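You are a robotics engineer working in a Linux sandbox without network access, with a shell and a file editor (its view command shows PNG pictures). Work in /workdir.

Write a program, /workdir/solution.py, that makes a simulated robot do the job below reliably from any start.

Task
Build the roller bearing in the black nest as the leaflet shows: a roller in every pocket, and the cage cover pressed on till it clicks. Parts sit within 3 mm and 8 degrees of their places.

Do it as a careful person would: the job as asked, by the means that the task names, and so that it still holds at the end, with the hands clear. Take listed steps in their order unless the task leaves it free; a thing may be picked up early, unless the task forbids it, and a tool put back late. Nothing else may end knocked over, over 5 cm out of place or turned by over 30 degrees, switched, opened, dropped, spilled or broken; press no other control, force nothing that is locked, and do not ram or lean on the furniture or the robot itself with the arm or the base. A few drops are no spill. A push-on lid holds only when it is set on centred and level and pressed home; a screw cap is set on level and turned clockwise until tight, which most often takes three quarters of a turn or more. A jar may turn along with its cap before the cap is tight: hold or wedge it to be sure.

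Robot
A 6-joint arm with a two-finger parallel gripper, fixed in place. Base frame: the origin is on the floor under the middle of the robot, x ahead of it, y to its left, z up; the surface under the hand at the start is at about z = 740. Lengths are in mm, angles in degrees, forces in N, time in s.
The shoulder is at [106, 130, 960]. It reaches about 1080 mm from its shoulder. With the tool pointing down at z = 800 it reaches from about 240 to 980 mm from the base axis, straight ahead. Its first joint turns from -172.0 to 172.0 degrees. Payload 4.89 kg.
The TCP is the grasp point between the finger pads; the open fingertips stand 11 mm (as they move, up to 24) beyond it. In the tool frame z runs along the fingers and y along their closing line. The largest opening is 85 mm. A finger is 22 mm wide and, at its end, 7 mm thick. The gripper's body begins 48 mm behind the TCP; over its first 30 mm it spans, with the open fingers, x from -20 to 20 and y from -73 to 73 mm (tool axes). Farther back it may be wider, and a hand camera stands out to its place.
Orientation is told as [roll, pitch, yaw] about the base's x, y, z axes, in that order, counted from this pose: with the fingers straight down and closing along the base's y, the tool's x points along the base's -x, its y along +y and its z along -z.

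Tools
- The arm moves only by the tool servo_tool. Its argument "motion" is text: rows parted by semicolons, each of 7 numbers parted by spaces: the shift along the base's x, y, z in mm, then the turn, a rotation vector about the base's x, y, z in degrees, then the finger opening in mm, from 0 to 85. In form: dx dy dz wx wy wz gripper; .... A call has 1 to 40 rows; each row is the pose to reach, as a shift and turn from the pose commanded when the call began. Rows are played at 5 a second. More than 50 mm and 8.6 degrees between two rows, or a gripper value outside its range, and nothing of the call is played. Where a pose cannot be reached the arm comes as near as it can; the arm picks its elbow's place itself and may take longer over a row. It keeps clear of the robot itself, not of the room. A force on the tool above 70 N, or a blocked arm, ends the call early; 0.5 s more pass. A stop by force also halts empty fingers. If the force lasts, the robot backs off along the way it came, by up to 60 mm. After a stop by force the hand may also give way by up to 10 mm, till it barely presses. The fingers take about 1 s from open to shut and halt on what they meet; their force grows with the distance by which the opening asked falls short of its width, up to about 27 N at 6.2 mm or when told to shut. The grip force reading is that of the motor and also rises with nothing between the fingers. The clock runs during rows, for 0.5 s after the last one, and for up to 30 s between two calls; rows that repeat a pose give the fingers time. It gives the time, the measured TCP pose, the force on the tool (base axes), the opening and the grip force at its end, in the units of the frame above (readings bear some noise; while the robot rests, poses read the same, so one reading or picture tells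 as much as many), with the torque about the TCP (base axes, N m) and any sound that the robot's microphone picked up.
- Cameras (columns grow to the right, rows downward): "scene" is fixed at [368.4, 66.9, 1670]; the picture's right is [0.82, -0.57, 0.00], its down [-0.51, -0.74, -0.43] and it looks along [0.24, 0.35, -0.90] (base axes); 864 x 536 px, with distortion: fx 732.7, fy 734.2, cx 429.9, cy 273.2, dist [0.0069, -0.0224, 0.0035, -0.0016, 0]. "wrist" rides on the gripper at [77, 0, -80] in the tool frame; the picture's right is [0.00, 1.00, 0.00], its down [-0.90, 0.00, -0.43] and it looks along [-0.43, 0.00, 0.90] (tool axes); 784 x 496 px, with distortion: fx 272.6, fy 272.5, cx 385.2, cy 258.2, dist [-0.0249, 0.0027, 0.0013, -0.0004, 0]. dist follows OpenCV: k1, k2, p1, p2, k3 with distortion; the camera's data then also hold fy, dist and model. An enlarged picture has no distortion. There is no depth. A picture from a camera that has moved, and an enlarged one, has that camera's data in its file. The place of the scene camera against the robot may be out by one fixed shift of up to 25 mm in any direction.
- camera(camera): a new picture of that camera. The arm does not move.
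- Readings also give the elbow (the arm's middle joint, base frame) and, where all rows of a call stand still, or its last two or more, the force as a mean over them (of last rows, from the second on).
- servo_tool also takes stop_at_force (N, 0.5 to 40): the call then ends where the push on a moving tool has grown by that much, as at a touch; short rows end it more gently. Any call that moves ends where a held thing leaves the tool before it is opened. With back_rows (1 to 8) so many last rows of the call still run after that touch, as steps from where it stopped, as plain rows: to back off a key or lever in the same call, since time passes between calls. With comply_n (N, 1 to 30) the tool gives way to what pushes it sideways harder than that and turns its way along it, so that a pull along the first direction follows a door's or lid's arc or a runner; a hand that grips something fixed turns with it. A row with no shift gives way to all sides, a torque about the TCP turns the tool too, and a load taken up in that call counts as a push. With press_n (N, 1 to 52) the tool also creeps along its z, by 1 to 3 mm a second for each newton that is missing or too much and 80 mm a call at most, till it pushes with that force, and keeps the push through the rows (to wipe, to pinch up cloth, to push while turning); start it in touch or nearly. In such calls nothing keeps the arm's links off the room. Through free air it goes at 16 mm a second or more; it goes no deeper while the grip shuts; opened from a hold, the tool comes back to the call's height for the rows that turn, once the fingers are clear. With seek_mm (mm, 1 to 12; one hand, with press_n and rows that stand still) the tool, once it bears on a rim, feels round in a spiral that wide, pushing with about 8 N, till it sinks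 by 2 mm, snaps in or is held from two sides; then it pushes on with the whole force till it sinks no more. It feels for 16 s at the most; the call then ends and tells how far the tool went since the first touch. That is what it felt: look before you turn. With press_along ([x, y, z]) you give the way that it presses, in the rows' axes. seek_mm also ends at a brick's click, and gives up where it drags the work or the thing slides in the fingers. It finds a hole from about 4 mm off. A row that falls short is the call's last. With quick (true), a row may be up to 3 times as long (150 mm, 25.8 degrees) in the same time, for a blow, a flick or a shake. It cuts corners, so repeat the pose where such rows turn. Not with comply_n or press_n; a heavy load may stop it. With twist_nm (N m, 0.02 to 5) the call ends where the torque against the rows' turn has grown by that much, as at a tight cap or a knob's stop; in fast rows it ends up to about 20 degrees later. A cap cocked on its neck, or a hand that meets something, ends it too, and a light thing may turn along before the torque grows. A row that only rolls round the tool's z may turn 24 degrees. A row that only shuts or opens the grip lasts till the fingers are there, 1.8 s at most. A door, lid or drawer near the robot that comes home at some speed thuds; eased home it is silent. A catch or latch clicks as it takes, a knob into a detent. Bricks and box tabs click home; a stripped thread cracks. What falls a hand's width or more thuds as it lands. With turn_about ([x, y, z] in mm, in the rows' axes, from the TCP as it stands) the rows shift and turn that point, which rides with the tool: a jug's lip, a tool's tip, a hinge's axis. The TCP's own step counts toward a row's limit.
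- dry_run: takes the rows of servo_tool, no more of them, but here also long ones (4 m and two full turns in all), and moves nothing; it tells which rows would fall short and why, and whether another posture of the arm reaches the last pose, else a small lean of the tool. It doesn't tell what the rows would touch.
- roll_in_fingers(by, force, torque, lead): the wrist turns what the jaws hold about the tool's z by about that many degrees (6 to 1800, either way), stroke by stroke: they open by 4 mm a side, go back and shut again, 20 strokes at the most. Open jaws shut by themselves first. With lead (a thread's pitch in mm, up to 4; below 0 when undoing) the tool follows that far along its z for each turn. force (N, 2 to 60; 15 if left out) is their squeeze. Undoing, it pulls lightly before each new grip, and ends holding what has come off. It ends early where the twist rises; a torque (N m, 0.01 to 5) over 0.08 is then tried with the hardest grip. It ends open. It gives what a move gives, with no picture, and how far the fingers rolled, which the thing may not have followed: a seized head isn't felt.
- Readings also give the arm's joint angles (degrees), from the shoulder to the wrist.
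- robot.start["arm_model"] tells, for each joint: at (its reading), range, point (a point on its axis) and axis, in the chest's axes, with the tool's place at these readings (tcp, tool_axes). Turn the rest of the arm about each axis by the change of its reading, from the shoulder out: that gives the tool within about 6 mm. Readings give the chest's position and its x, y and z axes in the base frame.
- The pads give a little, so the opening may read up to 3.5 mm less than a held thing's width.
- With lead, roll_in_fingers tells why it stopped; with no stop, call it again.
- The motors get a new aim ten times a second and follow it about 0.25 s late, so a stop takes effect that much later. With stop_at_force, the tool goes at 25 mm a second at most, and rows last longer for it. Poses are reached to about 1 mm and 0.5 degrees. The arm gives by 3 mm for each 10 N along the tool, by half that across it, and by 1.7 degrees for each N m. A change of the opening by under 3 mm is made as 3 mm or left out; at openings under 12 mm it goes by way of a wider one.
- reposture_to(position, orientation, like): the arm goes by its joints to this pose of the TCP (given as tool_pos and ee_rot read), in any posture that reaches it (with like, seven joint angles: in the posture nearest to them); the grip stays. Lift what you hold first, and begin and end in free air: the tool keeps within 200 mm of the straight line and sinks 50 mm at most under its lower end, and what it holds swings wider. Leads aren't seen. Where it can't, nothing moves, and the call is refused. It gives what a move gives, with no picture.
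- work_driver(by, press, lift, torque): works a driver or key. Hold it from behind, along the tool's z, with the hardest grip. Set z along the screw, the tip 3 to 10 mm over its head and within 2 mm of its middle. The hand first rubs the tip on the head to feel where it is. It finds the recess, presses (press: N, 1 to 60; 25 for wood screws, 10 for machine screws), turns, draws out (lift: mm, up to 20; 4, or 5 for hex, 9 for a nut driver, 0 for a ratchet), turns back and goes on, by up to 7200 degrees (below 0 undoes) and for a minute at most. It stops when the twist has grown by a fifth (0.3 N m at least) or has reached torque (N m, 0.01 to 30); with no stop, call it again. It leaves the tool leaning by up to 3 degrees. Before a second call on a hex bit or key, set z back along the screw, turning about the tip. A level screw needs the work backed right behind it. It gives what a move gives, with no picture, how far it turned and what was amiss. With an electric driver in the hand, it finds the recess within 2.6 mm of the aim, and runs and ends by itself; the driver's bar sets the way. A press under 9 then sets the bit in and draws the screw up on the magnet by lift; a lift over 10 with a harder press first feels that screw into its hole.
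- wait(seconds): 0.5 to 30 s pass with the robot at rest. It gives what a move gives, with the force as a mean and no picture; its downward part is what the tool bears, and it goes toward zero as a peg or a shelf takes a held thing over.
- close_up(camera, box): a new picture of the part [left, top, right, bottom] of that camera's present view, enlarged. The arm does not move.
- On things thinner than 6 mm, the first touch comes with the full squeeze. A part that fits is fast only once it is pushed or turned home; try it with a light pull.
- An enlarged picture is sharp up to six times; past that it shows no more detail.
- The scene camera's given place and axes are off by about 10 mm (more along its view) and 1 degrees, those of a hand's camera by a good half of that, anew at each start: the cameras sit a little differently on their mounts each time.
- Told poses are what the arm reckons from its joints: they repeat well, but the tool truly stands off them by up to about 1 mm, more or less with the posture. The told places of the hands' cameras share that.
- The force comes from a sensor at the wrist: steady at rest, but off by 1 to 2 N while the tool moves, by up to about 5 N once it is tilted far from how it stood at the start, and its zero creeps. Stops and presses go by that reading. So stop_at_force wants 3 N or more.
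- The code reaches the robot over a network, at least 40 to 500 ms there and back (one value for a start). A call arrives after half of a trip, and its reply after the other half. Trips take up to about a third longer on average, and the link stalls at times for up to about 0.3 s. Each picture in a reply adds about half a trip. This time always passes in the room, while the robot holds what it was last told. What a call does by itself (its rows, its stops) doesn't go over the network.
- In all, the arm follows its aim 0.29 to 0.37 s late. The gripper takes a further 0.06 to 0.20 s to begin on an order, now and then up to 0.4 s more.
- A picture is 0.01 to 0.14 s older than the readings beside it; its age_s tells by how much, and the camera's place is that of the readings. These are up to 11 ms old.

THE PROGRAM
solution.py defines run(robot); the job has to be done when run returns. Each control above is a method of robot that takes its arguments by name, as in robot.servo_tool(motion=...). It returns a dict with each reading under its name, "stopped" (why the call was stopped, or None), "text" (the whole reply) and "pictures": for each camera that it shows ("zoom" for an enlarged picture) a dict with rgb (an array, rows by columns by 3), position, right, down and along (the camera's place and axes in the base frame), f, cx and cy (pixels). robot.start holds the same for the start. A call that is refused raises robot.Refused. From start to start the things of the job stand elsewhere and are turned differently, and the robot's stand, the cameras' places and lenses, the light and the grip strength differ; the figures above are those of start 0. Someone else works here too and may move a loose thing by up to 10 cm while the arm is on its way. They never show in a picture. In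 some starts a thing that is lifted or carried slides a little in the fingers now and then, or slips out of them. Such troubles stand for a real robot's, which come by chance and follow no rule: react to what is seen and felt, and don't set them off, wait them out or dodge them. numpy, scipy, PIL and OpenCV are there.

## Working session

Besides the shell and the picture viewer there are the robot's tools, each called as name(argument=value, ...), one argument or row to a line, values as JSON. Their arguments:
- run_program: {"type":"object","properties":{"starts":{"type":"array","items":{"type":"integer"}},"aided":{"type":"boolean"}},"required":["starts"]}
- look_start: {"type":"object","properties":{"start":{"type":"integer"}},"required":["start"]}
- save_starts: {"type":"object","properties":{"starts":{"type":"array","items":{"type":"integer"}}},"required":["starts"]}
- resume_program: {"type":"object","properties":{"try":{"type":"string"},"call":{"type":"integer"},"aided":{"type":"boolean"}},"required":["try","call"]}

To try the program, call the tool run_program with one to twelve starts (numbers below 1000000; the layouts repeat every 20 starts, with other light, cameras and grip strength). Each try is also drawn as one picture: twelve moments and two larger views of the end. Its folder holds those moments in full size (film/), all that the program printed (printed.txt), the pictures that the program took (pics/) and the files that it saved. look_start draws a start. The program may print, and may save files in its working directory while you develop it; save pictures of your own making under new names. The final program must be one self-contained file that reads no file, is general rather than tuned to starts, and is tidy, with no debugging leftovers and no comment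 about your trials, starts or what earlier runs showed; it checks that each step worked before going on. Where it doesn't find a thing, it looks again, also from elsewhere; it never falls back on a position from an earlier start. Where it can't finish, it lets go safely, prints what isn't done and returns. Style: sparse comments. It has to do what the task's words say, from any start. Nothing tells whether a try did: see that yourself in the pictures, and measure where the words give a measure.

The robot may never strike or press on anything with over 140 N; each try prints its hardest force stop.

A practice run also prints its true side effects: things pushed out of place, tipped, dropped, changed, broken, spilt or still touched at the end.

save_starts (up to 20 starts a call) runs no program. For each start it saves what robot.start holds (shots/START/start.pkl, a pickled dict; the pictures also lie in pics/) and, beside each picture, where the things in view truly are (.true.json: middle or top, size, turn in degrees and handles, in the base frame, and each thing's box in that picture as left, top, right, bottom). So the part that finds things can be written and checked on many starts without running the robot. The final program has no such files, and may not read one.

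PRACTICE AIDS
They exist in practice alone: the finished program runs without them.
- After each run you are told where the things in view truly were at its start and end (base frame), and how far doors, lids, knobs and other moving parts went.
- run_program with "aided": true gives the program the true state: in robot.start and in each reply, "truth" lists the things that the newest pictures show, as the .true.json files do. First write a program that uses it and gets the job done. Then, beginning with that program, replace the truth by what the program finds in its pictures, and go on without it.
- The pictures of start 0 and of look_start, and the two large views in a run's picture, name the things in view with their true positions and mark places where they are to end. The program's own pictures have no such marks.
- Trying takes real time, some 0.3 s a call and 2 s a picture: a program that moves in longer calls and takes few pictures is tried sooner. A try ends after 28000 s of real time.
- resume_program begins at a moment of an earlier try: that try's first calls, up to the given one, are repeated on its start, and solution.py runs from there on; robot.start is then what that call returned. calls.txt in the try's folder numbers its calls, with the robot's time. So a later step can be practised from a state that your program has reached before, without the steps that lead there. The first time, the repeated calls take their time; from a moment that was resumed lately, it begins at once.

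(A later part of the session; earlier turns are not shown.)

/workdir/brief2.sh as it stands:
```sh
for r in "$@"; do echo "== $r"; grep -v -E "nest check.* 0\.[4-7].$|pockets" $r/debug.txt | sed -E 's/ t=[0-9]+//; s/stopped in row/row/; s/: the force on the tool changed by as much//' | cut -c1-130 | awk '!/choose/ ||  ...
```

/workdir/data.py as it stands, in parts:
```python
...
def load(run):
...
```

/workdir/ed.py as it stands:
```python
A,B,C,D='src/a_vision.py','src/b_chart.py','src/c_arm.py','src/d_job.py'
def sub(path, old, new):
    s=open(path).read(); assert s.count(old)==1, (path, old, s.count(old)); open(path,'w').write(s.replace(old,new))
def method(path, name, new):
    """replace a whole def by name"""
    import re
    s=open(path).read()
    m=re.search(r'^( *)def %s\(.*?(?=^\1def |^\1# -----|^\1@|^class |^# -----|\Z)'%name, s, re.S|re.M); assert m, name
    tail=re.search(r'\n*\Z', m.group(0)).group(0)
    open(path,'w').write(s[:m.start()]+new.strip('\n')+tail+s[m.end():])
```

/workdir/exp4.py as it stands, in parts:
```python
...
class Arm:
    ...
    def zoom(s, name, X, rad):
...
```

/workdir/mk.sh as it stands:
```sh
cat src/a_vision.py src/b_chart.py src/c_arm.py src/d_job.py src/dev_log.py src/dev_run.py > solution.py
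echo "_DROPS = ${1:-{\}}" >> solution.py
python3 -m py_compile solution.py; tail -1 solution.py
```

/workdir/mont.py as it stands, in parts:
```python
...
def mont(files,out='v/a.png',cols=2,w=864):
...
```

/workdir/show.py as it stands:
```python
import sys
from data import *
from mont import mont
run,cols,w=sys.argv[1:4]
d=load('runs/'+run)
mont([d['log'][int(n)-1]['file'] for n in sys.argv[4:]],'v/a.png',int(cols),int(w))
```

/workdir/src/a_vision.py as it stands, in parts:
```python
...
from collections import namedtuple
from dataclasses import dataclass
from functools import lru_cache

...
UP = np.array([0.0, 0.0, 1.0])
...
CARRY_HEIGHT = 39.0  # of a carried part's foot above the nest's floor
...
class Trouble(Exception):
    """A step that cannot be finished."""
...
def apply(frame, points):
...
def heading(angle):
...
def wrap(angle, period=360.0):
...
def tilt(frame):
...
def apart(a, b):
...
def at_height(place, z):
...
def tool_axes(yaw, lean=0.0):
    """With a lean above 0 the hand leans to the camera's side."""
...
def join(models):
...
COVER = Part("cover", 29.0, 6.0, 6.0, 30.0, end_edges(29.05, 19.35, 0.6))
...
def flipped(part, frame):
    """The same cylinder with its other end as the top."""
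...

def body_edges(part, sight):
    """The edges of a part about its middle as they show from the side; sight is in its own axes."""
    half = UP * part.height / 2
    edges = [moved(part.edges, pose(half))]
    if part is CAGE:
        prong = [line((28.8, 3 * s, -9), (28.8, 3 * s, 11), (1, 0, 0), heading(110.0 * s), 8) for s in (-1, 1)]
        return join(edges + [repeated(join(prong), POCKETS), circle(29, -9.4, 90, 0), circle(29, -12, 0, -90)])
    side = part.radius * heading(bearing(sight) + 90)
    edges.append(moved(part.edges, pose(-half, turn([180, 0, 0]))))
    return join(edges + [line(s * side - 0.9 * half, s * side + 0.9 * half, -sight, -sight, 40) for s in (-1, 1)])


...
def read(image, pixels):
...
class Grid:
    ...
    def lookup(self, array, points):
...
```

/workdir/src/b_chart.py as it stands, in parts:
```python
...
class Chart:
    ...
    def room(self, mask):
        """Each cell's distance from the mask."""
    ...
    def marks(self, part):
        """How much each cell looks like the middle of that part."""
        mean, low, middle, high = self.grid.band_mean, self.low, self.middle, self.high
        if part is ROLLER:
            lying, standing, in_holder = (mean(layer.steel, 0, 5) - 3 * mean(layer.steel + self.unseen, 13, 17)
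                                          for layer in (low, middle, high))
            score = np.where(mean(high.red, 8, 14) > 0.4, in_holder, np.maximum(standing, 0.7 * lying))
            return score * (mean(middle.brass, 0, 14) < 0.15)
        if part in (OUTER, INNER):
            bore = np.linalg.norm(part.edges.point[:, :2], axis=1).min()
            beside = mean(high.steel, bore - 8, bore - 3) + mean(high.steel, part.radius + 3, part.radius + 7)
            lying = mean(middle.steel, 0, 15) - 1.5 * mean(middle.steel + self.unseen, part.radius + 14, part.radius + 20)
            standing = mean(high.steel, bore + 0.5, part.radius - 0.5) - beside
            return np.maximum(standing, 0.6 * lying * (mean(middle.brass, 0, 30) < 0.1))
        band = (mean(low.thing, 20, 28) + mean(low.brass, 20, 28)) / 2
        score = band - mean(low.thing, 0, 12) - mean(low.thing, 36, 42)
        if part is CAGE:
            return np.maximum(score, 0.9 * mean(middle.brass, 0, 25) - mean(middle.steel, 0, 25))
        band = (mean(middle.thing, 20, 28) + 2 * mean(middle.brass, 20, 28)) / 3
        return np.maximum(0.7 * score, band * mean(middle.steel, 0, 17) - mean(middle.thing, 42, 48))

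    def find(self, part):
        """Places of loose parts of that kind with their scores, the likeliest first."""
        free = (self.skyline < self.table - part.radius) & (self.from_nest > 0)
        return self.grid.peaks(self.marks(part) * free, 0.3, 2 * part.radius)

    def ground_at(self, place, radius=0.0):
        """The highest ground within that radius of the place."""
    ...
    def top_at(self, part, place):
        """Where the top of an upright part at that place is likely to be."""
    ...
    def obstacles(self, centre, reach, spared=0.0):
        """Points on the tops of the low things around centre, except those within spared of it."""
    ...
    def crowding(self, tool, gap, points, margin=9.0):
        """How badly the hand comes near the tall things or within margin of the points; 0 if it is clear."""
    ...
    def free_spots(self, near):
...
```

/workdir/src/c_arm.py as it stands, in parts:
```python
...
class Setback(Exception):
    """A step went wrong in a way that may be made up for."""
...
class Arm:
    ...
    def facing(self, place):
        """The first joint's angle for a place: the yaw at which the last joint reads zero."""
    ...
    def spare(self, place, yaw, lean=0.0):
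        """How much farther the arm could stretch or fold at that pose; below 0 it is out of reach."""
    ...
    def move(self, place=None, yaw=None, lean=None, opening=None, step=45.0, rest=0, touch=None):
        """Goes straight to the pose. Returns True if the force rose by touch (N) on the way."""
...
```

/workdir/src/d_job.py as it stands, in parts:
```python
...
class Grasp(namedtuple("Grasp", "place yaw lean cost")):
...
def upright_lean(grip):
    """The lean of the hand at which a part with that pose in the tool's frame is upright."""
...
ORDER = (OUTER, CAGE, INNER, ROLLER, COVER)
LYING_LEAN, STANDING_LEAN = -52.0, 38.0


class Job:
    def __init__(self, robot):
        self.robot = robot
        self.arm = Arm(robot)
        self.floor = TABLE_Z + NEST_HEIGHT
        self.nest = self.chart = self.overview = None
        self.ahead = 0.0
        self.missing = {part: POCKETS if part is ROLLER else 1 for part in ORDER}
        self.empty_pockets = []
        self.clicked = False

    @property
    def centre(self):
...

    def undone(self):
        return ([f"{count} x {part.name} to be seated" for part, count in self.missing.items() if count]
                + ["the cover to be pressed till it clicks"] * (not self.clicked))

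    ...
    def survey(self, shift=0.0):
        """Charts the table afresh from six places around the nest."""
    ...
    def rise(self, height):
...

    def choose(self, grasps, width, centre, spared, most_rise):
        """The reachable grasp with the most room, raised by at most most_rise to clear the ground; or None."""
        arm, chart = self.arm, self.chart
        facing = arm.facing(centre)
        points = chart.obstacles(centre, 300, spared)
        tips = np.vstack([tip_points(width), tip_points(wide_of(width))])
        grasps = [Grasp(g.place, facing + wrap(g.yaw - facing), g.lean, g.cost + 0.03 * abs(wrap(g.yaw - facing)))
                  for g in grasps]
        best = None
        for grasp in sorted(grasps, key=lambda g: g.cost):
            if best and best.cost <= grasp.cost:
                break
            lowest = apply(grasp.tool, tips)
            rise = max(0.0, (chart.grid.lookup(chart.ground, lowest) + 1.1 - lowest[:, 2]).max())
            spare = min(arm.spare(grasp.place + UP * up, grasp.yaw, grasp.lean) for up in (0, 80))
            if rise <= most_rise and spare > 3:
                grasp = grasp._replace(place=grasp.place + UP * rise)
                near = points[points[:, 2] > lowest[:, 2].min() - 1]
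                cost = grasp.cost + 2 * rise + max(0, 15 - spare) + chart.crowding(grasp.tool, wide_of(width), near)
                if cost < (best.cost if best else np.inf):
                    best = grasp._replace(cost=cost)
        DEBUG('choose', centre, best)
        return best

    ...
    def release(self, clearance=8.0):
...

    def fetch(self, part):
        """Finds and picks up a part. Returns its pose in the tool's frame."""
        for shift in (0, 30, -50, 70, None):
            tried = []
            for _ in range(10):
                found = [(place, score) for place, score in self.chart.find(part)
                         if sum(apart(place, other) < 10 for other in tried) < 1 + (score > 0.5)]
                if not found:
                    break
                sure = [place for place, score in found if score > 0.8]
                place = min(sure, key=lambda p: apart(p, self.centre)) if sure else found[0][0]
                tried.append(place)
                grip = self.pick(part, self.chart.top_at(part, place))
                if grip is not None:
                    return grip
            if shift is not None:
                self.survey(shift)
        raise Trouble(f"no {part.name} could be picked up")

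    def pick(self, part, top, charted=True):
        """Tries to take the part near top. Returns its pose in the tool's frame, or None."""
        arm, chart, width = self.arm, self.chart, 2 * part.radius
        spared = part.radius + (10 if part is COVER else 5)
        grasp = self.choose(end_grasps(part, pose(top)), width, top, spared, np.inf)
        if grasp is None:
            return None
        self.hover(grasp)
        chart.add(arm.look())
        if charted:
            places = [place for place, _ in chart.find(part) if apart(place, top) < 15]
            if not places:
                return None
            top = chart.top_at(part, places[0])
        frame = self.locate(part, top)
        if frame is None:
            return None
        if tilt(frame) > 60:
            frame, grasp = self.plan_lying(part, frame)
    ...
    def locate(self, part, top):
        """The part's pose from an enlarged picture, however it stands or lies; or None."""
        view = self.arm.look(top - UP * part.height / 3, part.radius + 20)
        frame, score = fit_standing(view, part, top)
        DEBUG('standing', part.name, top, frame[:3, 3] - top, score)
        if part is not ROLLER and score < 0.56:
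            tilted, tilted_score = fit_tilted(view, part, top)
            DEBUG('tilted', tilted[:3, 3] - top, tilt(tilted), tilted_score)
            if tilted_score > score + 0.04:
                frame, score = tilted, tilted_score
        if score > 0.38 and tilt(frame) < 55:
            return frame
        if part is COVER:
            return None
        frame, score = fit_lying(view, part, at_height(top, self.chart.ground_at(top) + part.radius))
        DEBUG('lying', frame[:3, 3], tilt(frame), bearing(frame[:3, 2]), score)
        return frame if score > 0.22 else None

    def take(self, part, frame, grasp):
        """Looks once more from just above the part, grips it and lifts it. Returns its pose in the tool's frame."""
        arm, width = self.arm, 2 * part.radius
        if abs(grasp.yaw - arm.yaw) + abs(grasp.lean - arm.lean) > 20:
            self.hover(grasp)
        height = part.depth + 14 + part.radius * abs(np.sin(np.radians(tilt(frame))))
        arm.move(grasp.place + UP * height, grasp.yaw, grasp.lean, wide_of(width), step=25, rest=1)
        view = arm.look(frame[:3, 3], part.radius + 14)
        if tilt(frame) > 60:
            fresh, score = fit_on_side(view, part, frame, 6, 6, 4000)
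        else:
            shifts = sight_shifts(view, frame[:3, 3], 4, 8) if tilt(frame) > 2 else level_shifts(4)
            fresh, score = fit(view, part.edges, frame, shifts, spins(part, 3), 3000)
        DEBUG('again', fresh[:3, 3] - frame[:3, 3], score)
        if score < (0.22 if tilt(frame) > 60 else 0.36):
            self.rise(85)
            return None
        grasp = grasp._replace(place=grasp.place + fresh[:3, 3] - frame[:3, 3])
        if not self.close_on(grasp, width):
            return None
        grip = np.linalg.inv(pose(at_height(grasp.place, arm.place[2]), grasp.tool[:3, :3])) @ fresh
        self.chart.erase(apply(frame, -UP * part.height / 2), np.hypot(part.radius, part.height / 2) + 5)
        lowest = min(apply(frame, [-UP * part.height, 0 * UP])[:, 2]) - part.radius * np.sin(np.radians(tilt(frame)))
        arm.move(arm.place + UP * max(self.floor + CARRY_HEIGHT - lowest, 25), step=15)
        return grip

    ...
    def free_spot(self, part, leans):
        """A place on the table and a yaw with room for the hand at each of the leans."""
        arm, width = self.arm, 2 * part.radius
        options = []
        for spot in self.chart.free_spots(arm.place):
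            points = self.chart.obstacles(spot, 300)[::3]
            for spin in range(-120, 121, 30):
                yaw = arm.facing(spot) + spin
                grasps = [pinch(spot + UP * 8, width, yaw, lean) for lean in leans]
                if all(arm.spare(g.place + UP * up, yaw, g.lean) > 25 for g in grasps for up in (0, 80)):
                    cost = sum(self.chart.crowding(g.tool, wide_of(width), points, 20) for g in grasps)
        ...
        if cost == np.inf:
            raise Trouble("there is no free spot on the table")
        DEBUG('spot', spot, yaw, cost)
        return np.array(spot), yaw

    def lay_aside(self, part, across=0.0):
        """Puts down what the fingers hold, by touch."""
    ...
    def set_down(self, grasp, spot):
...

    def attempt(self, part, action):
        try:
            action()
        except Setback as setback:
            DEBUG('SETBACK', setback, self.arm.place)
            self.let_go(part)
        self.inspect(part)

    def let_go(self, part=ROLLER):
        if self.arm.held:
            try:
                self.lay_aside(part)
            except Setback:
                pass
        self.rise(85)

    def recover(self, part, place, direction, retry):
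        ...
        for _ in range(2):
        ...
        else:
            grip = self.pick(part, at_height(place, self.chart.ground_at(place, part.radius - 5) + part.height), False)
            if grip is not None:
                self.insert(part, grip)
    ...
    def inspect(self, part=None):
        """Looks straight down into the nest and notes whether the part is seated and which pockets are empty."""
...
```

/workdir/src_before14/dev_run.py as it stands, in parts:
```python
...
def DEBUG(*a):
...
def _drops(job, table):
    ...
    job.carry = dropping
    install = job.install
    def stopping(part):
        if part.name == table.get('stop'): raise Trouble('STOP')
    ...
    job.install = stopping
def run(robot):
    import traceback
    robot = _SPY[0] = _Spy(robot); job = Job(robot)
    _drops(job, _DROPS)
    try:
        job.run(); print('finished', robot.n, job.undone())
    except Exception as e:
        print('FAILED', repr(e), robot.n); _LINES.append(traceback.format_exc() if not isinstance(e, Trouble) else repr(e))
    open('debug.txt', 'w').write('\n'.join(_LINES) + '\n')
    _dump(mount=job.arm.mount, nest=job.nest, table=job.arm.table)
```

View /workdir/v/a.png

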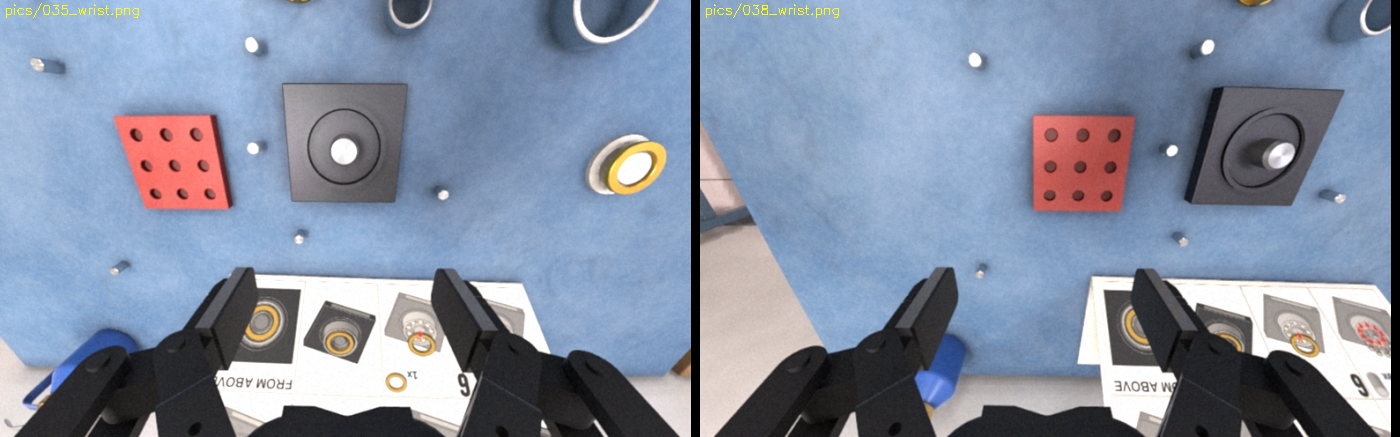

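```bash
cd /workdir && python3 show.py 008_start57 3 520 9 10 11 12 13 14; python3 - <<'E'
from data import *
d=load('runs/008_start57')
for i,e in enumerate(d['log'][6:16]): print(i+7,e['tool_pos'],e['cam'])
E
```

```text
7 [734.7, -133.6, 845.0] zoom
8 [737.5, -139.4, 806.8] zoom
9 [646.7, -140.0, 939.5] wrist
10 [646.7, 130.4, 940.2] wrist
11 [776.8, 130.2, 939.9] wrist
12 [777.1, -139.4, 940.2] wrist
13 [776.7, -369.4, 939.7] wrist
14 [647.2, -369.2, 939.9] wrist
15 [607.0, 84.8, 839.8] zoom
16 [607.0, 84.8, 839.8] zoom
```

View /workdir/v/a.png

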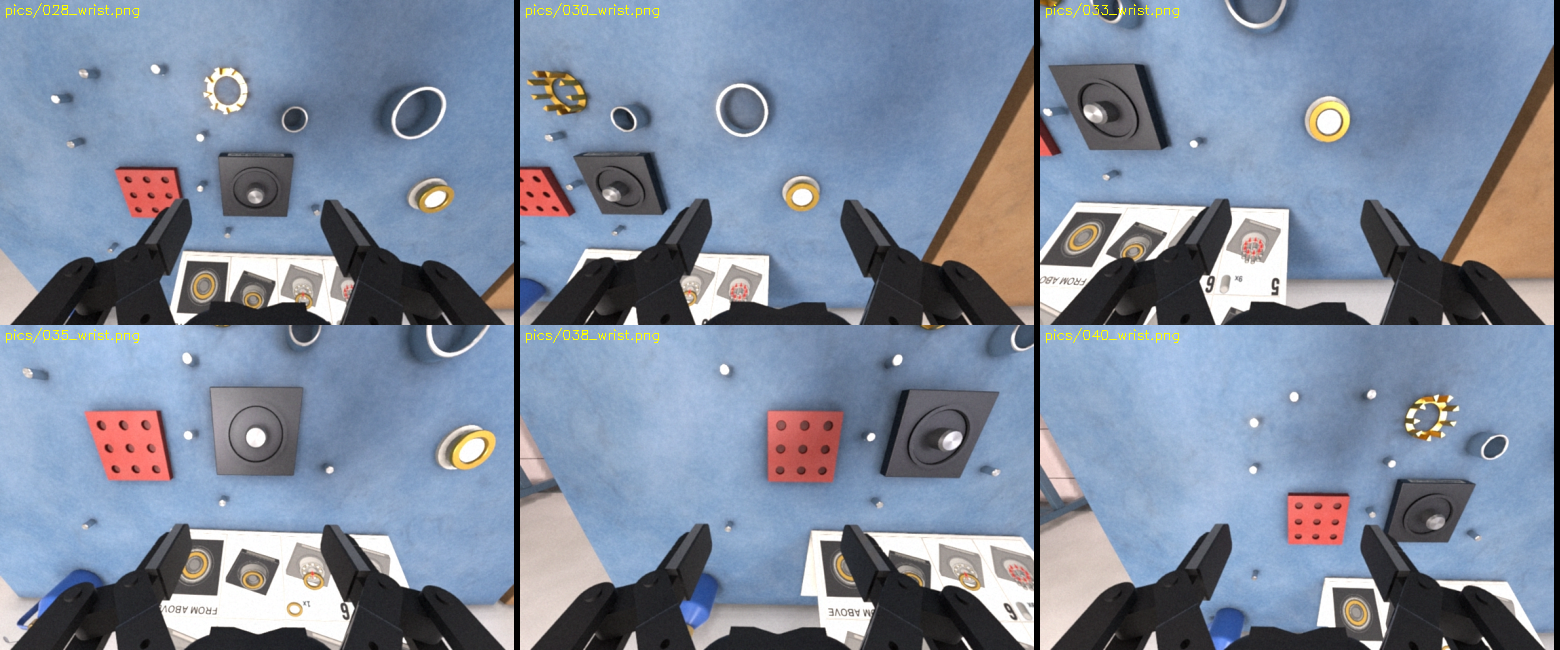

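```bash
cd /workdir && python3 - <<'E'
import pickle
d=pickle.load(open('/workdir/runs/013_start8/log.pkl','rb'))
print([x for e in d['log'][:14] if e['truth'] for x in e['truth'] if 'pedestal' in x['name'] or 'cover' in x['name']][:2])
E
ls runs/011_start0/film; python3 - <<'E'
import cv2,glob
f=sorted(glob.glob('/workdir/runs/011_start0/pics/*zoom.png'))
from mont import mont
mont(f[-6:],'v/a.png',3,500)
E
```

```text
[{'name': 'brass cage cover', 'centre': [768.0, 585.0, 760.0], 'size': [58.0, 58.0, 6.0], 'yaw': -94.0, 'tilt': 0, 'foot_top_z': [757.0, 763.0]}, {'name': 'brass cage cover', 'centre': [768.0, 585.0, 760.0], 'size': [58.0, 58.0, 6.0], 'yaw': -94.0, 'tilt': 0, 'foot_top_z': [757.0, 763.0]}]
00_0s.png
01_38s.png
02_77s.png
03_113s.png
04_163s.png
05_231s.png
06_324s.png
07_455s.png
08_625s.png
09_737s.png
10_863s.png
11_958s.png
```

View /workdir/v/a.png

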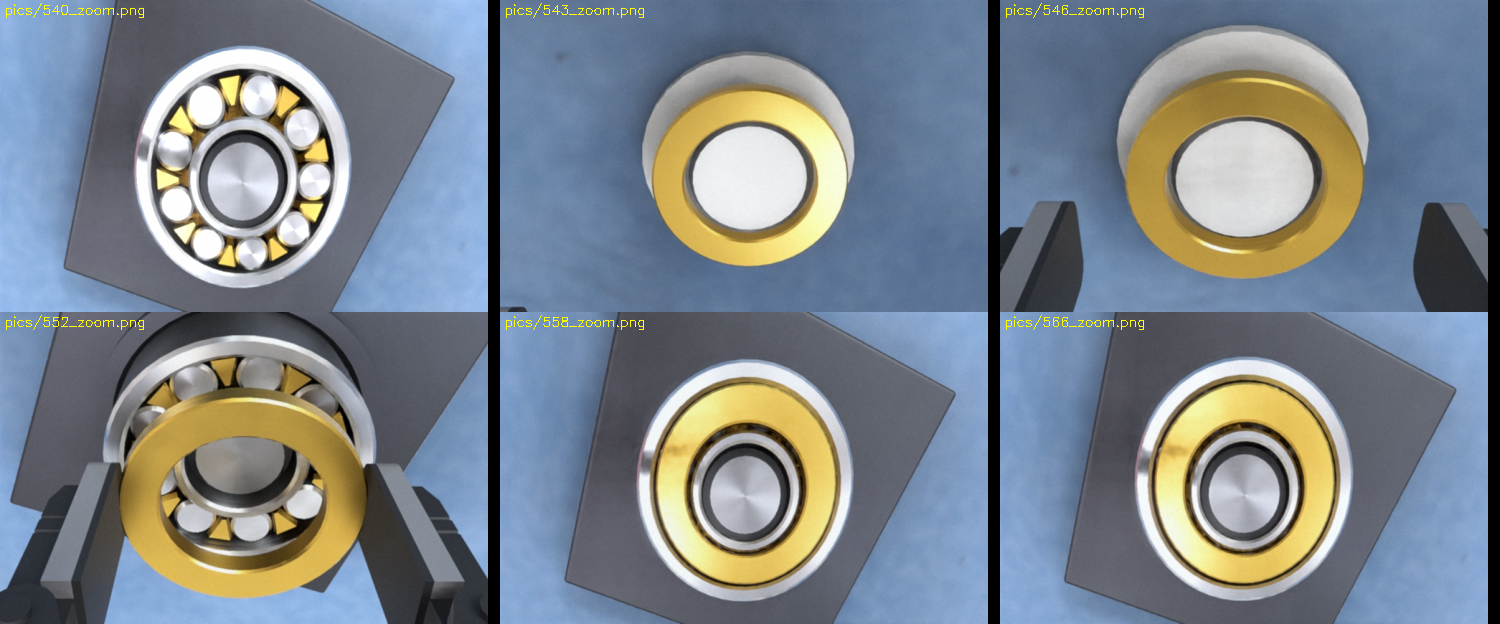

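```bash
cd /workdir && cat > e2.py <<'E'
from ed import *
sub(B, '''        band = (mean(low.thing, 20, 28) + mean(low.brass, 20, 28)) / 2
        score = band - mean(low.thing, 0, 12) - mean(low.thing, 36, 42)
''', '''        score = mean(0.75 * low.thing + 0.25 * low.brass, 20, 28) - mean(low.thing, 0, 12) - mean(low.thing, 36, 42)
''')
sub(B, '''        band = (mean(middle.thing, 20, 28) + 2 * mean(middle.brass, 20, 28)) / 3
''', '''        band = mean(0.4 * middle.thing + 0.6 * middle.brass, 20, 28)
''')
sub(B, 'def find(self, part):', 'def find(self, part, least=0.3):')
sub(B, 'self.marks(part) * free, 0.3,', 'self.marks(part) * free, least,')
method(D, 'fetch', '''
    def fetch(self, part):
        """Finds and picks up a part, with new surveys and other viewpoints as needed. Returns its pose in the tool's frame."""
        for shift, spin, least in ((None, 0, 0.45), (0, 0, 0.3), (30, 50, 0.3), (-50, -50, 0.25), (70, 90, 0.2)):
            if shift is not None:
                self.survey(shift)
            tried = []
            for _ in range(10):
                found = [(place, score) for place, score in self.chart.find(part, least)
                         if sum(apart(place, other) < 10 for other in tried) < 1 + (score > 0.5)]
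                if not found:
                    break
                sure = [place for place, score in found if score > 0.8]
                place = min(sure, key=lambda p: apart(p, self.centre)) if sure else found[0][0]
                tried.append(place)
                DEBUG('candidate', part.name, place, found[0][1])
                grip = self.pick(part, self.chart.top_at(part, place), spin)
                if grip is not None:
                    return grip
        raise Trouble(f"no {part.name} could be picked up")
''')
sub(D, '''    def pick(self, part, top, charted=True):
        """Tries to take the part near top. Returns its pose in the tool's frame, or None."""''',
'''    def pick(self, part, top, spin=0.0, charted=True):
        """Tries to take the part near top, looking at it with the hand turned by about spin.

        Returns its pose in the tool's frame, or None.
        """''')
sub(D, '''width, top, spared, np.inf)
''', '''width, top, spared, np.inf, spin)
''')
sub(D, '''chart.find(part) if apart(place, top) < 15]''', '''chart.find(part, 0.15) if apart(place, top) < 15]''')
sub(D, '''spared, most_rise):''', '''spared, most_rise, spin=0.0):''')
sub(D, '''        grasps = [Grasp(g.place, facing + wrap(g.yaw - facing), g.lean, g.cost + 0.03 * abs(wrap(g.yaw - facing)))
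''', '''        grasps = [Grasp(g.place, facing + wrap(g.yaw - facing), g.lean, g.cost + 0.03 * abs(wrap(g.yaw - facing - spin)))
''')
sub(D, '''            grip = self.pick(part, at_height(place, self.chart.ground_at(place, part.radius - 5) + part.height), False)
''', '''            top = at_height(place, self.chart.ground_at(place, part.radius - 5) + part.height)
            grip = self.pick(part, top, (0, 50, -50)[retry % 3], charted=False)
''')
method(D, 'attempt', '''
    def attempt(self, part, action):
        """Does one step, tidies up after a setback and looks at the outcome."""
        try:
            action()
        except Setback as setback:
            DEBUG('SETBACK', setback, self.arm.place)
            self.let_go(part)
            if isinstance(setback, Blocked):
                self.knocks += 1
                if self.knocks > 2:
                    raise
                self.survey()
        self.inspect(part)
''')
method(D, 'let_go', '''
    def let_go(self, part):
        """Puts down whatever is held: on a free spot, or else right where the hand is."""
        arm = self.arm
        for put_down in (lambda: self.lay_aside(part), self.lower_and_release):
            if arm.held:
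                with suppress(Setback):
                    put_down()
        self.rise(85)

    def lower_and_release(self):
        self.arm.move(at_height(self.arm.place, self.chart.ground_at(self.arm.place) + 24), step=4, touch=5)
        self.release()
''')
sub(D, '''raise Trouble("there is no free spot on the table")''', '''raise Setback("there is no free spot on the table")''')
sub(D, '''        self.clicked = False
''', '''        self.clicked = False
        self.knocks = 0
''')
sub(A, 'from dataclasses import dataclass\n', 'from contextlib import suppress\nfrom dataclasses import dataclass\n')
sub(D, '''    def undone(self):''', '''    def finish(self):
        """Leaves the hand empty and well above the work."""
        self.let_go(next((part for part in ORDER if self.missing[part]), COVER))
        self.rise(160)

    def undone(self):''')
open('src/e_run.py','w').write('''

def run(robot):
    job = Job(robot)
    for stage in (job.run, job.finish):
        try:
            stage()
        except (Trouble, Setback, robot.Refused) as reason:
            print(f"Stopped: {reason}.")
    undone = job.undone()
    print(f"Not done: {'; '.join(undone)}." if undone else "The bearing is built and its cover has clicked home.")
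''')
s=open('src/dev_run.py').read()
s=s.replace('''    install = job.install
''','''    fetch = job.fetch; todo = dict(table.get('lay', {}))
    def laying(part):
        if todo.get(part.name):
            how = todo[part.name][0]; todo[part.name] = todo[part.name][1:]; arm = job.arm
            choose, stand = job.choose, job.stand_up; done = []
            def steep(grasps, *a): return choose([g for g in grasps if g.lean == 39], *a)
            def lay(part, grip):
                job.choose = choose; lean = upright_lean(grip); opts = []
                if how == 'far':
                    for k in range(4000):
                        spot = job.centre + rng.uniform(-450, 450, 3) * [1, 1, 0] - 20 * UP; yaw = arm.facing(spot)
                        place = spot + UP * 0.3 - tool_axes(yaw, lean) @ apply(grip, -UP * part.height)
                        if 12 < arm.spare(place, yaw, lean) < 40 and apart(spot, arm.shoulder) > 700 and job.chart.grid.lookup(job.chart.skyline, [spot])[0] < 640 and (spot - job.centre) @ heading(job.ahead) < 250 and job.chart.grid.lookup(job.chart.room((job.chart.low.thing > 0.5) | job.chart.unseen), [spot])[0] > 60:
                            opts.append(Grasp(place, yaw, lean, 0)); break
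                else:
                    for spot in job.chart.free_spots(job.centre)[:6]:
                        for spin in range(-140, 141, 20):
                            yaw = arm.facing(spot) + spin
                            g = Grasp(spot + UP * (part.radius + 0.5) - tool_axes(yaw, lean - 90) @ apply(grip, -UP * part.height / 2), yaw, lean - 90, 0)
                            if min(arm.spare(g.place + UP * u, yaw, g.lean) for u in (0, 90)) > 30 and job.chart.crowding(g.tool, 85, job.chart.obstacles(spot, 300)[::3]) < 1: opts.append(g)
                if not opts: DEBUG('NO LAY'); stand(part, grip)
                else:
                    g = opts[rng.integers(len(opts))]; job.set_down(g, g.place); DEBUG('LAID', how, part.name, g)
                done.append(1); raise Setback('induced')
            job.choose, job.stand_up = steep, lay
            try:
                for p, _ in job.chart.find(part, 0.45)[:3]: job.pick(part, job.chart.top_at(part, p))
            finally: job.choose, job.stand_up = choose, stand
        return fetch(part)
    job.fetch = laying
    install = job.install
''')
s=s.replace("job.run(); print(","job.run(); job.finish(); print(")
open('src/dev_run.py','w').write(s)
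E
python3 e2.py && sh mk.sh "{'lay': {'outer ring': ['side'], 'cage': ['side'], 'inner ring': ['side']}, 'stop': 'roller'}"
```

```text
_DROPS = {'lay': {'outer ring': ['side'], 'cage': ['side'], 'inner ring': ['side']}, 'stop': 'roller'}
```

run_program(
  starts=[1,13,16],
  aided=true,
)

```text
start 1: the program ran to its end; ended at 645 s after 245 calls; force stops 0; side effects: none; picture: runs/014_start1/film.png
truly, at the start (base frame, mm): outer ring middle [574.0, 720.0, 753.0], turned -175.0 degrees; inner ring middle [651.0, 476.0, 753.0], turned 83.0 degrees; brass cage middle [524.0, 559.0, 752.0], turned -68.0 degrees; steel roller middle [435.0, 443.0, 750.0], turned 88.0 degrees; steel roller middle [523.0, 186.0, 746.0], turned 66.0 degrees; steel roller middle [706.0, 262.0, 750.0], turned -60.0 degrees; steel roller middle [552.0, 109.0, 757.0], turned 157.0 degrees; steel roller middle [450.0, 341.0, 750.0], turned -70.0 degrees; steel roller middle [727.0, 329.0, 750.0], turned -53.0 degrees; steel roller middle [543.0, 447.0, 750.0], turned -142.0 degrees; steel roller middle [587.0, 268.0, 750.0], turned 55.0 degrees; steel roller middle [674.0, 325.0, 750.0], turned 5.0 degrees; brass cage cover middle [662.0, 581.0, 760.0], turned -76.0 degrees
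truly, at the end (base frame, mm): outer ring middle [587.0, 360.0, 773.0], turned -105.0 degrees; inner ring middle [587.0, 360.0, 773.0], turned -45.0 degrees; brass cage middle [587.0, 360.0, 772.0], turned -90.0 degrees; steel roller middle [435.0, 443.0, 750.0], turned 88.0 degrees; steel roller middle [523.0, 186.0, 746.0], turned 66.0 degrees; steel roller middle [706.0, 262.0, 750.0], turned -60.0 degrees; steel roller middle [552.0, 109.0, 757.0], turned 157.0 degrees; steel roller middle [450.0, 341.0, 750.0], turned -70.0 degrees; steel roller middle [727.0, 329.0, 750.0], turned -53.0 degrees; steel roller middle [543.0, 447.0, 750.0], turned -142.0 degrees; steel roller middle [587.0, 268.0, 750.0], turned 55.0 degrees; steel roller middle [674.0, 325.0, 750.0], turned 5.0 degrees; brass cage cover middle [662.0, 581.0, 760.0], turned -76.0 degrees; bearing nest middle [587.0, 360.0, 761.0], turned -90.0 degrees; leaflet middle [857.0, 360.0, 873.0], turned -91.0 degrees; ring pedestal middle [662.0, 581.0, 750.0], turned -76.0 degrees
FAILED Trouble('STOP') 245

start 13: the program ran to its end; ended at 556 s after 254 calls; force stops 0; side effects: none; picture: runs/014_start13/film.png
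truly, at the start (base frame, mm): outer ring middle [572.0, 488.0, 753.0], turned -12.0 degrees; inner ring middle [435.0, 528.0, 753.0], turned 31.0 degrees; brass cage middle [697.0, 484.0, 752.0], turned 141.0 degrees; steel roller middle [719.0, 33.0, 750.0], turned -162.0 degrees; steel roller middle [512.0, 218.0, 750.0], turned 84.0 degrees; steel roller middle [563.0, 414.0, 750.0], turned -19.0 degrees; steel roller middle [708.0, 187.0, 750.0], turned 27.0 degrees; steel roller middle [518.0, 122.0, 750.0], turned 34.0 degrees; steel roller middle [754.0, 51.0, 750.0], turned -117.0 degrees; steel roller middle [738.0, 347.0, 750.0], turned 156.0 degrees; steel roller middle [438.0, 28.0, 750.0], turned -29.0 degrees; steel roller middle [617.0, 207.0, 750.0], turned 90.0 degrees; brass cage cover middle [658.0, 603.0, 760.0], turned -110.0 degrees
truly, at the end (base frame, mm): 
FAILED Trouble('STOP') 254

start 16: the program ran to its end; ended at 354 s after 169 calls; force stops 0; side effects: none; picture: runs/014_start16/film.png
truly, at the start (base frame, mm): outer ring middle [517.0, 460.0, 753.0], turned -64.0 degrees; inner ring middle [664.0, 437.0, 753.0], turned 148.0 degrees; brass cage middle [486.0, 113.0, 752.0], turned -116.0 degrees; steel roller middle [506.0, 357.0, 750.0], turned 97.0 degrees; steel roller middle [749.0, 264.0, 750.0], turned -66.0 degrees; steel roller middle [480.0, 241.0, 750.0], turned 38.0 degrees; steel roller middle [720.0, 57.0, 750.0], turned -2.0 degrees; steel roller middle [508.0, 43.0, 750.0], turned -45.0 degrees; steel roller middle [603.0, -35.0, 750.0], turned -130.0 degrees; steel roller middle [679.0, 216.0, 750.0], turned 41.0 degrees; steel roller middle [731.0, 188.0, 750.0],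 turned 46.0 degrees; steel roller middle [714.0, 147.0, 750.0], turned 149.0 degrees; brass cage cover middle [594.0, 575.0, 760.0], turned -67.0 degrees; bearing nest middle [587.0, 260.0, 761.0], turned -90.0 degrees; ring pedestal middle [594.0, 575.0, 750.0], turned -67.0 degrees
truly, at the end (base frame, mm): outer ring middle [587.0, 261.0, 773.0], turned -23.0 degrees; inner ring middle [587.0, 260.0, 773.0], turned 144.0 degrees; brass cage middle [587.0, 261.0, 772.0], turned -50.0 degrees; steel roller middle [506.0, 357.0, 750.0], turned 97.0 degrees; steel roller middle [749.0, 264.0, 750.0], turned -66.0 degrees; steel roller middle [480.0, 241.0, 750.0], turned 38.0 degrees; steel roller middle [720.0, 57.0, 750.0], turned -2.0 degrees; steel roller middle [508.0, 43.0, 750.0], turned -45.0 degrees; steel roller middle [603.0, -35.0, 750.0], turned -130.0 degrees; steel roller middle [679.0, 216.0, 750.0], turned 41.0 degrees; steel roller middle [731.0, 188.0, 750.0], turned 46.0 degrees; steel roller middle [714.0, 147.0, 750.0], turned 149.0 degrees; brass cage cover middle [594.0, 575.0, 760.0], turned -67.0 degrees; bearing nest middle [587.0, 260.0, 761.0], turned -90.0 degrees; leaflet middle [881.0, 260.0, 873.0], turned -90.0 degrees; roller holder middle [607.0, 70.0, 747.0], turned -90.0 degrees
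FAILED Trouble('STOP') 169
```

```bash
cd /workdir && for r in runs/014_start1 runs/014_start13 runs/014_start16; do echo == $r; grep -E "LAID|NO LAY|lying|tilted|set down|SETBACK|seated.* 0\.[5-9]|touched|row|bend|candidate|None$" $r/debug.txt | grep -v "state.*None" | sed -E 's/ t=[0-9]+//' | cut -c1-120 | head -42; done
```

```text
== runs/014_start1
35/p17 tilted [0.2 1.1 -0.4] 0.21 0.54
44/p18 set down [0.0 0.0 0.0]
48/p19 LAID side outer ring ([384.1 263.2 782.5] -57.61 -51.00 0)
48/p19 SETBACK induced [384.1 263.2 860.3]
51/p21 candidate outer ring [398.9 266.4] 0.60
53/p22 candidate outer ring [412.4 297.9] 0.56
56/p24 tilted [38.2 -2.5 -38.7] 63.85 0.15
56/p24 lying [378.9 293.1 780.4] 89.72 122.55 0.20
56/p24 candidate outer ring [404.9 290.4] 0.60
59/p26 tilted [22.7 32.8 -33.6] 59.30 0.16
59/p26 lying [378.5 294.2 777.2] 88.63 122.85 0.19
59/p26 candidate outer ring [404.9 290.4] 0.60
62/p28 tilted [24.2 33.8 -35.7] 58.81 0.17
62/p28 lying [379.3 294.4 775.1] 88.75 122.79 0.20
75/p34 candidate outer ring [382.2 270.6] 0.56
77/p35 candidate outer ring [413.7 291.6] 0.58
80/p37 tilted [40.0 1.3 -38.7] 63.25 0.15
80/p37 lying [377.5 294.8 777.4] 87.29 123.62 0.19
80/p37 candidate outer ring [401.7 291.6] 0.60
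83/p39 tilted [6.2 -9.2 -27.3] 67.78 0.24
83/p39 lying [379.4 293.7 774.6] 89.85 122.52 0.21
83/p39 candidate outer ring [403.2 290.1] 0.60
86/p41 tilted [45.2 7.1 -38.5] 58.69 0.22
86/p41 lying [379.5 294.2 773.7] 89.20 122.66 0.20
99/p47 candidate outer ring [377.7 284.1] 0.53
101/p48 candidate outer ring [385.2 299.1] 0.60
104/p50 tilted [-12.2 36.1 -38.8] 68.54 0.26
104/p50 lying [372.5 289.2 776.2] 89.85 122.42 0.22
113/p51 set down [0.0 0.0 0.0]
117/p52 candidate outer ring [359.7 230.1] 0.96
135/p59 seated outer ring [0.3 0.5 -0.1] 0.67
   [143] stopped in row 7: the held thing left the tool; the commande [525.6, 568.7, 833.9] [-0.4, -0.5, -0.7] heard=Non
143/p62 SETBACK the part slipped out [525.6 568.7 833.9]
147/p64 seated cage [-2.8 -1.9 0.9] 0.13
160/p70 candidate cage [523.5 558.5] 0.89
   [169] stopped in row 7: the held thing left the tool; the commande [564.2, 431.3, 832.6] [-0.6, 0.3, 0.0] heard=None
169/p73 SETBACK the part slipped out [564.2 431.3 832.6]
173/p75 seated cage [-3.0 -1.6 0.6] 0.13
173/p75 candidate cage [549.0 480.5] 0.79
192/p82 seated cage [-0.3 0.1 0.6] 0.81
203/p85 set down [0.0 0.0 0.0]
207/p86 LAID side inner ring ([474.2 503.9 769.7] -99.84 -51.00 0)
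== runs/014_start13
35/p17 tilted [0.9 0.1 -0.3] 0.06 0.56
44/p18 set down [0.0 0.0 0.0]
48/p19 LAID side outer ring ([408.5 217.4 782.5] 131.04 -51.00 0)
48/p19 SETBACK induced [408.4 217.4 859.9]
51/p21 seated outer ring [0.9 0.5 -6.0] 0.23
51/p21 candidate outer ring [395.4 217.0] 0.60
53/p22 candidate outer ring [437.4 196.0] 0.59
55/p23 candidate outer ring [443.4 212.5] 0.60
58/p25 tilted [16.0 -25.5 -34.7] 71.04 0.21
58/p25 lying [408.6 210.0 769.5] 97.30 129.52 0.24
58/p25 choose [417.1 199.6 771.3] None
   [66] stopped in row 17: the held thing left the tool; the command [399.6, 131.9, 834.7] [-0.4, -0.4, 0.2] heard=None
66/p26 SETBACK the part slipped out [399.6 131.9 834.7]
83/p34 candidate outer ring [392.3 153.5] 0.93
100/p41 seated outer ring [0.5 0.3 -0.4] 0.66
103/p43 tilted [2.0 -0.2 -0.9] 0.59 0.57
   [112] stopped in row 14: the force on the tool changed by as much  [454.5, 271.7, 779.4] [1.0, 0.5, -0.2] heard=None
112/p44 set down [-0.5 0.7 1.6]
116/p45 LAID side cage ([455.0 271.0 777.8] -39.35 -51.00 0)
116/p45 SETBACK induced [455.2 270.8 860.1]
119/p47 candidate cage [443.3 287.0] 0.46
121/p48 candidate cage [453.8 300.5] 0.45
136/p55 candidate cage [442.3 290.0] 0.38
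138/p56 candidate cage [454.3 300.5] 0.45
153/p63 candidate cage [440.8 290.0] 0.45
155/p64 candidate cage [446.8 306.5] 0.50
158/p66 tilted [4.8 36.5 -38.3] 65.63 0.33
158/p66 lying [452.7 285.7 766.8] 90.48 -39.64 0.40
   [166] stopped in row 10: the held thing left the tool; the command [431.8, 256.8, 835.3] [0.4, 0.5, -0.2] heard=None
166/p67 SETBACK the part slipped out [431.8 256.8 835.3]
170/p69 seated cage [-3.0 -1.4 0.9] 0.13
183/p75 candidate cage [390.9 291.6] 0.86
201/p82 seated cage [0.1 -0.8 0.4] 0.80
212/p85 set down [0.0 0.0 0.0]
216/p86 LAID side inner ring ([487.7 516.5 769.7] 116.68 -51.00 0)
216/p86 SETBACK induced [487.8 516.5 860.1]
219/p88 candidate inner ring [494.4 497.1] 0.56
222/p90 tilted [28.8 19.6 -38.7] 60.40 0.22
222/p90 lying [491.2 505.6 755.0] 91.35 116.25 0.35
232/p91 set down [0.0 0.0 0.0]
236/p92 candidate inner ring [483.9 515.1] 0.83
254/p99 seated inner ring [-0.2 0.1 -0.6] 0.71
== runs/014_start16
44/p18 set down [0.0 0.0 0.0]
48/p19 LAID side outer ring ([418.5 328.6 782.5] 84.99 -51.00 0)
48/p19 SETBACK induced [418.6 328.6 859.9]
51/p21 candidate outer ring [412.7 335.3] 0.60
53/p22 candidate outer ring [430.7 299.3] 0.60
55/p23 candidate outer ring [424.7 323.3] 0.60
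58/p25 tilted [5.0 6.2 -6.6] 45.29 0.12
58/p25 lying [419.0 327.3 776.2] 89.93 84.76 0.32
67/p26 set down [0.0 0.0 0.0]
71/p27 candidate outer ring [366.2 318.8] 0.95
89/p34 seated outer ring [0.1 0.4 -0.4] 0.68
101/p37 set down [0.0 0.0 0.0]
105/p38 LAID side cage ([578.1 427.2 777.8] -30.27 -51.00 0)
105/p38 SETBACK induced [578.3 427.3 860.1]
108/p40 candidate cage [558.2 428.3] 0.46
111/p42 tilted [15.7 16.9 -37.7] 65.25 0.30
111/p42 lying [565.6 426.3 768.1] 90.17 -29.81 0.32
121/p43 set down [0.0 0.0 0.0]
125/p44 candidate cage [523.7 419.3] 0.94
143/p51 seated cage [0.4 0.2 -0.1] 0.80
149/p54 candidate inner ring [663.2 435.8] 0.89
151/p55 candidate inner ring [664.7 368.3] 0.87
169/p62 seated inner ring [0.0 0.0 -0.4] 0.71
```

```bash
cd /workdir && cat > e3.py <<'E'
from ed import *
sub(D, '''chart.find(part, 0.15) if apart(place, top) < 15]''', '''chart.find(part, 0.15) if apart(place, top) < part.radius + 10]''')
sub(D, '''            if tilted_score > score + 0.04:
''', '''            if tilted_score > score + 0.04 and lowest_point(part, tilted) > self.chart.table - 5:
''')
sub(D, '''return frame if score > 0.22 else None''', '''return frame if score > LYING_SCORE else None''')
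sub(D, '''(0.22 if tilt(frame) > 60 else 0.36)''', '''(LYING_SCORE if tilt(frame) > 60 else STANDING_SCORE)''')
sub(D, '''        if score > 0.38 and tilt(frame) < 55:''', '''        if score > STANDING_SCORE and tilt(frame) < 55:''')
sub(D, '''LYING_LEAN, STANDING_LEAN = -52.0, 38.0
''', '''LYING_LEAN, STANDING_LEAN = -52.0, 38.0  # of the hand as it takes a lying part and stands it up
LYING_SCORE, STANDING_SCORE = 0.18, 0.37  # the least fit that counts as the part
''')
sub(D, '''        lowest = min(apply(frame, [-UP * part.height, 0 * UP])[:, 2]) - part.radius * np.sin(np.radians(tilt(frame)))
        arm.move(arm.place + UP * max(self.floor + CARRY_HEIGHT - lowest, 25), step=15)
''', '''        arm.move(arm.place + UP * max(self.floor + CARRY_HEIGHT - lowest_point(part, frame), 25), step=15)
''')
sub(A, '''def body_edges(part, sight):''', '''def lowest_point(part, frame):
    return min(frame[2, 3], flipped(part, frame)[2, 3]) - part.radius * np.sin(np.radians(tilt(frame)))


def body_edges(part, sight):''')
E
python3 e3.py && sh mk.sh "{'lay': {'outer ring': ['far'], 'cage': ['far'], 'inner ring': ['far'], 'roller': ['far', 'side', 'side', 'side'], 'cover': ['far']}}"
```

```text
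_DROPS = {'lay': {'outer ring': ['far'], 'cage': ['far'], 'inner ring': ['far'], 'roller': ['far', 'side', 'side', 'side'], 'cover': ['far']}}
```

run_program(
  starts=[4,10,14],
  aided=true,
)

```text
start 4: the program ran to its end; ended at 3131 s after 1456 calls; force stops 0; side effects: none; picture: runs/015_start4/film.png
truly, at the start (base frame, mm): outer ring middle [412.0, 580.0, 753.0], turned 78.0 degrees; inner ring middle [428.0, 370.0, 753.0], turned 70.0 degrees; brass cage middle [672.0, 479.0, 752.0], turned 21.0 degrees; steel roller middle [440.0, 478.0, 750.0], turned 148.0 degrees; steel roller middle [714.0, 396.0, 750.0], turned -132.0 degrees; steel roller middle [699.0, 156.0, 750.0], turned 174.0 degrees; steel roller middle [544.0, 456.0, 750.0], turned 150.0 degrees; steel roller middle [606.0, 80.0, 750.0], turned 0.0 degrees; steel roller middle [434.0, 313.0, 750.0], turned 40.0 degrees; steel roller middle [488.0, 244.0, 750.0], turned 54.0 degrees; steel roller middle [482.0, 461.0, 750.0], turned 55.0 degrees; steel roller middle [731.0, 307.0, 750.0], turned 141.0 degrees; brass cage cover middle [614.0, 592.0, 760.0], turned -119.0 degrees; bearing nest middle [587.0, 360.0, 761.0], turned -90.0 degrees; ring pedestal middle [614.0, 592.0, 750.0], turned -119.0 degrees; roller holder middle [607.0, 170.0, 747.0], turned -90.0 degrees
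truly, at the end (base frame, mm): outer ring middle [587.0, 360.0, 773.0], turned 49.0 degrees; inner ring middle [587.0, 360.0, 773.0], turned 62.0 degrees; brass cage middle [587.0, 360.0, 772.0], turned 30.0 degrees; steel roller middle [578.0, 384.0, 773.0], turned 123.0 degrees; steel roller middle [438.0, 152.0, 746.0], turned 3.0 degrees; steel roller middle [602.0, 341.0, 773.0], turned -171.0 degrees; steel roller middle [595.0, 384.0, 773.0], turned 146.0 degrees; steel roller middle [587.0, 335.0, 773.0], turned 22.0 degrees; steel roller middle [563.0, 355.0, 773.0], turned 26.0 degrees; steel roller middle [353.0, 347.0, 746.0], turned -177.0 degrees; steel roller middle [565.0, 373.0, 773.0], turned 26.0 degrees; brass cage cover middle [620.0, 593.0, 760.0], turned -114.0 degrees; roller holder middle [607.0, 170.0, 747.0], turned -90.0 degrees; bearing nest middle [587.0, 360.0, 761.0], turned -90.0 degrees
FAILED Trouble('no roller could be picked up') 1456

start 10: the program ran to its end; ended at 3123 s after 1537 calls; force stops 0; side effects: none; picture: runs/015_start10/film.png
truly, at the start (base frame, mm): outer ring middle [600.0, 544.0, 753.0], turned 115.0 degrees; inner ring middle [475.0, 404.0, 753.0], turned -127.0 degrees; brass cage middle [486.0, 741.0, 752.0], turned 12.0 degrees; steel roller middle [683.0, 579.0, 750.0], turned 152.0 degrees; steel roller middle [687.0, 544.0, 750.0], turned -88.0 degrees; steel roller middle [663.0, 312.0, 750.0], turned 60.0 degrees; steel roller middle [518.0, 512.0, 750.0], turned 49.0 degrees; steel roller middle [686.0, 468.0, 750.0], turned 130.0 degrees; steel roller middle [434.0, 303.0, 750.0], turned 20.0 degrees; steel roller middle [623.0, 304.0, 750.0], turned 5.0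 degrees; steel roller middle [698.0, 114.0, 750.0], turned -21.0 degrees; steel roller middle [535.0, 200.0, 750.0], turned 124.0 degrees; brass cage cover middle [632.0, 655.0, 760.0], turned -110.0 degrees; roller holder middle [607.0, 220.0, 747.0], turned -90.0 degrees; oil can middle [917.0, 41.0, 833.0], turned -82.0 degrees
truly, at the end (base frame, mm): outer ring middle [586.0, 410.0, 773.0], turned 142.0 degrees; inner ring middle [587.0, 410.0, 773.0], turned -129.0 degrees; brass cage middle [587.0, 409.0, 772.0], turned -50.0 degrees; steel roller middle [608.0, 421.0, 773.0], turned 147.0 degrees; steel roller middle [596.0, 433.0, 773.0], turned -122.0 degrees; steel roller middle [565.0, 422.0, 773.0], turned 92.0 degrees; steel roller middle [578.0, 433.0, 773.0], turned 34.0 degrees; steel roller middle [452.0, 593.0, 746.0], turned -104.0 degrees; steel roller middle [418.0, 424.0, 746.0], turned -24.0 degrees; steel roller middle [360.0, 515.0, 746.0], turned 17.0 degrees; steel roller middle [602.0, 391.0, 773.0], turned 12.0 degrees; steel roller middle [587.0, 386.0, 773.0], turned 177.0 degrees; brass cage cover middle [632.0, 655.0, 760.0], turned -110.0 degrees; bearing nest middle [587.0, 410.0, 761.0], turned -90.0 degrees; ring pedestal middle [632.0, 655.0, 750.0], turned -110.0 degrees; roller holder middle [607.0, 220.0, 747.0], turned -90.0 degrees
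FAILED Trouble('no roller could be picked up') 1537

start 14: the program ran to its end; ended at 3548 s after 1681 calls; force stops 0; side effects: none; picture: runs/015_start14/film.png
truly, at the start (base frame, mm): outer ring middle [582.0, 682.0, 753.0], turned 30.0 degrees; inner ring middle [452.0, 281.0, 753.0], turned -21.0 degrees; brass cage middle [485.0, 508.0, 752.0], turned 92.0 degrees; steel roller middle [448.0, 224.0, 750.0], turned 129.0 degrees; steel roller middle [705.0, 369.0, 750.0], turned -11.0 degrees; steel roller middle [481.0, 17.0, 750.0], turned -105.0 degrees; steel roller middle [586.0, 22.0, 750.0], turned -12.0 degrees; steel roller middle [439.0, 133.0, 750.0], turned -164.0 degrees; steel roller middle [674.0, 265.0, 750.0], turned -41.0 degrees; steel roller middle [504.0, 87.0, 750.0], turned -173.0 degrees; steel roller middle [497.0, 229.0, 750.0], turned -33.0 degrees; steel roller middle [693.0, 171.0, 750.0], turned 54.0 degrees; brass cage cover middle [587.0, 461.0, 760.0], turned -51.0 degrees
truly, at the end (base frame, mm): outer ring middle [587.0, 310.0, 773.0], turned -37.0 degrees; inner ring middle [587.0, 310.0, 773.0], turned -23.0 degrees; brass cage middle [587.0, 309.0, 772.0], turned 150.0 degrees; steel roller middle [563.0, 304.0, 773.0], turned 116.0 degrees; steel roller middle [437.0, 381.0, 746.0], turned 134.0 degrees; steel roller middle [609.0, 321.0, 773.0], turned -71.0 degrees; steel roller middle [611.0, 304.0, 773.0], turned 25.0 degrees; steel roller middle [587.0, 285.0, 773.0], turned -145.0 degrees; steel roller middle [331.0, 429.0, 746.0], turned 162.0 degrees; steel roller middle [565.0, 321.0, 773.0], turned -154.0 degrees; steel roller middle [572.0, 290.0, 773.0], turned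 -29.0 degrees; steel roller middle [603.0, 291.0, 773.0], turned 77.0 degrees; brass cage cover middle [587.0, 461.0, 760.0], turned -51.0 degrees; bearing nest middle [587.0, 310.0, 761.0], turned -90.0 degrees; ring pedestal middle [587.0, 461.0, 750.0], turned -51.0 degrees; leaflet middle [859.0, 276.0, 873.0], turned -86.0 degrees
FAILED Trouble('the roller would not go in') 1681
```

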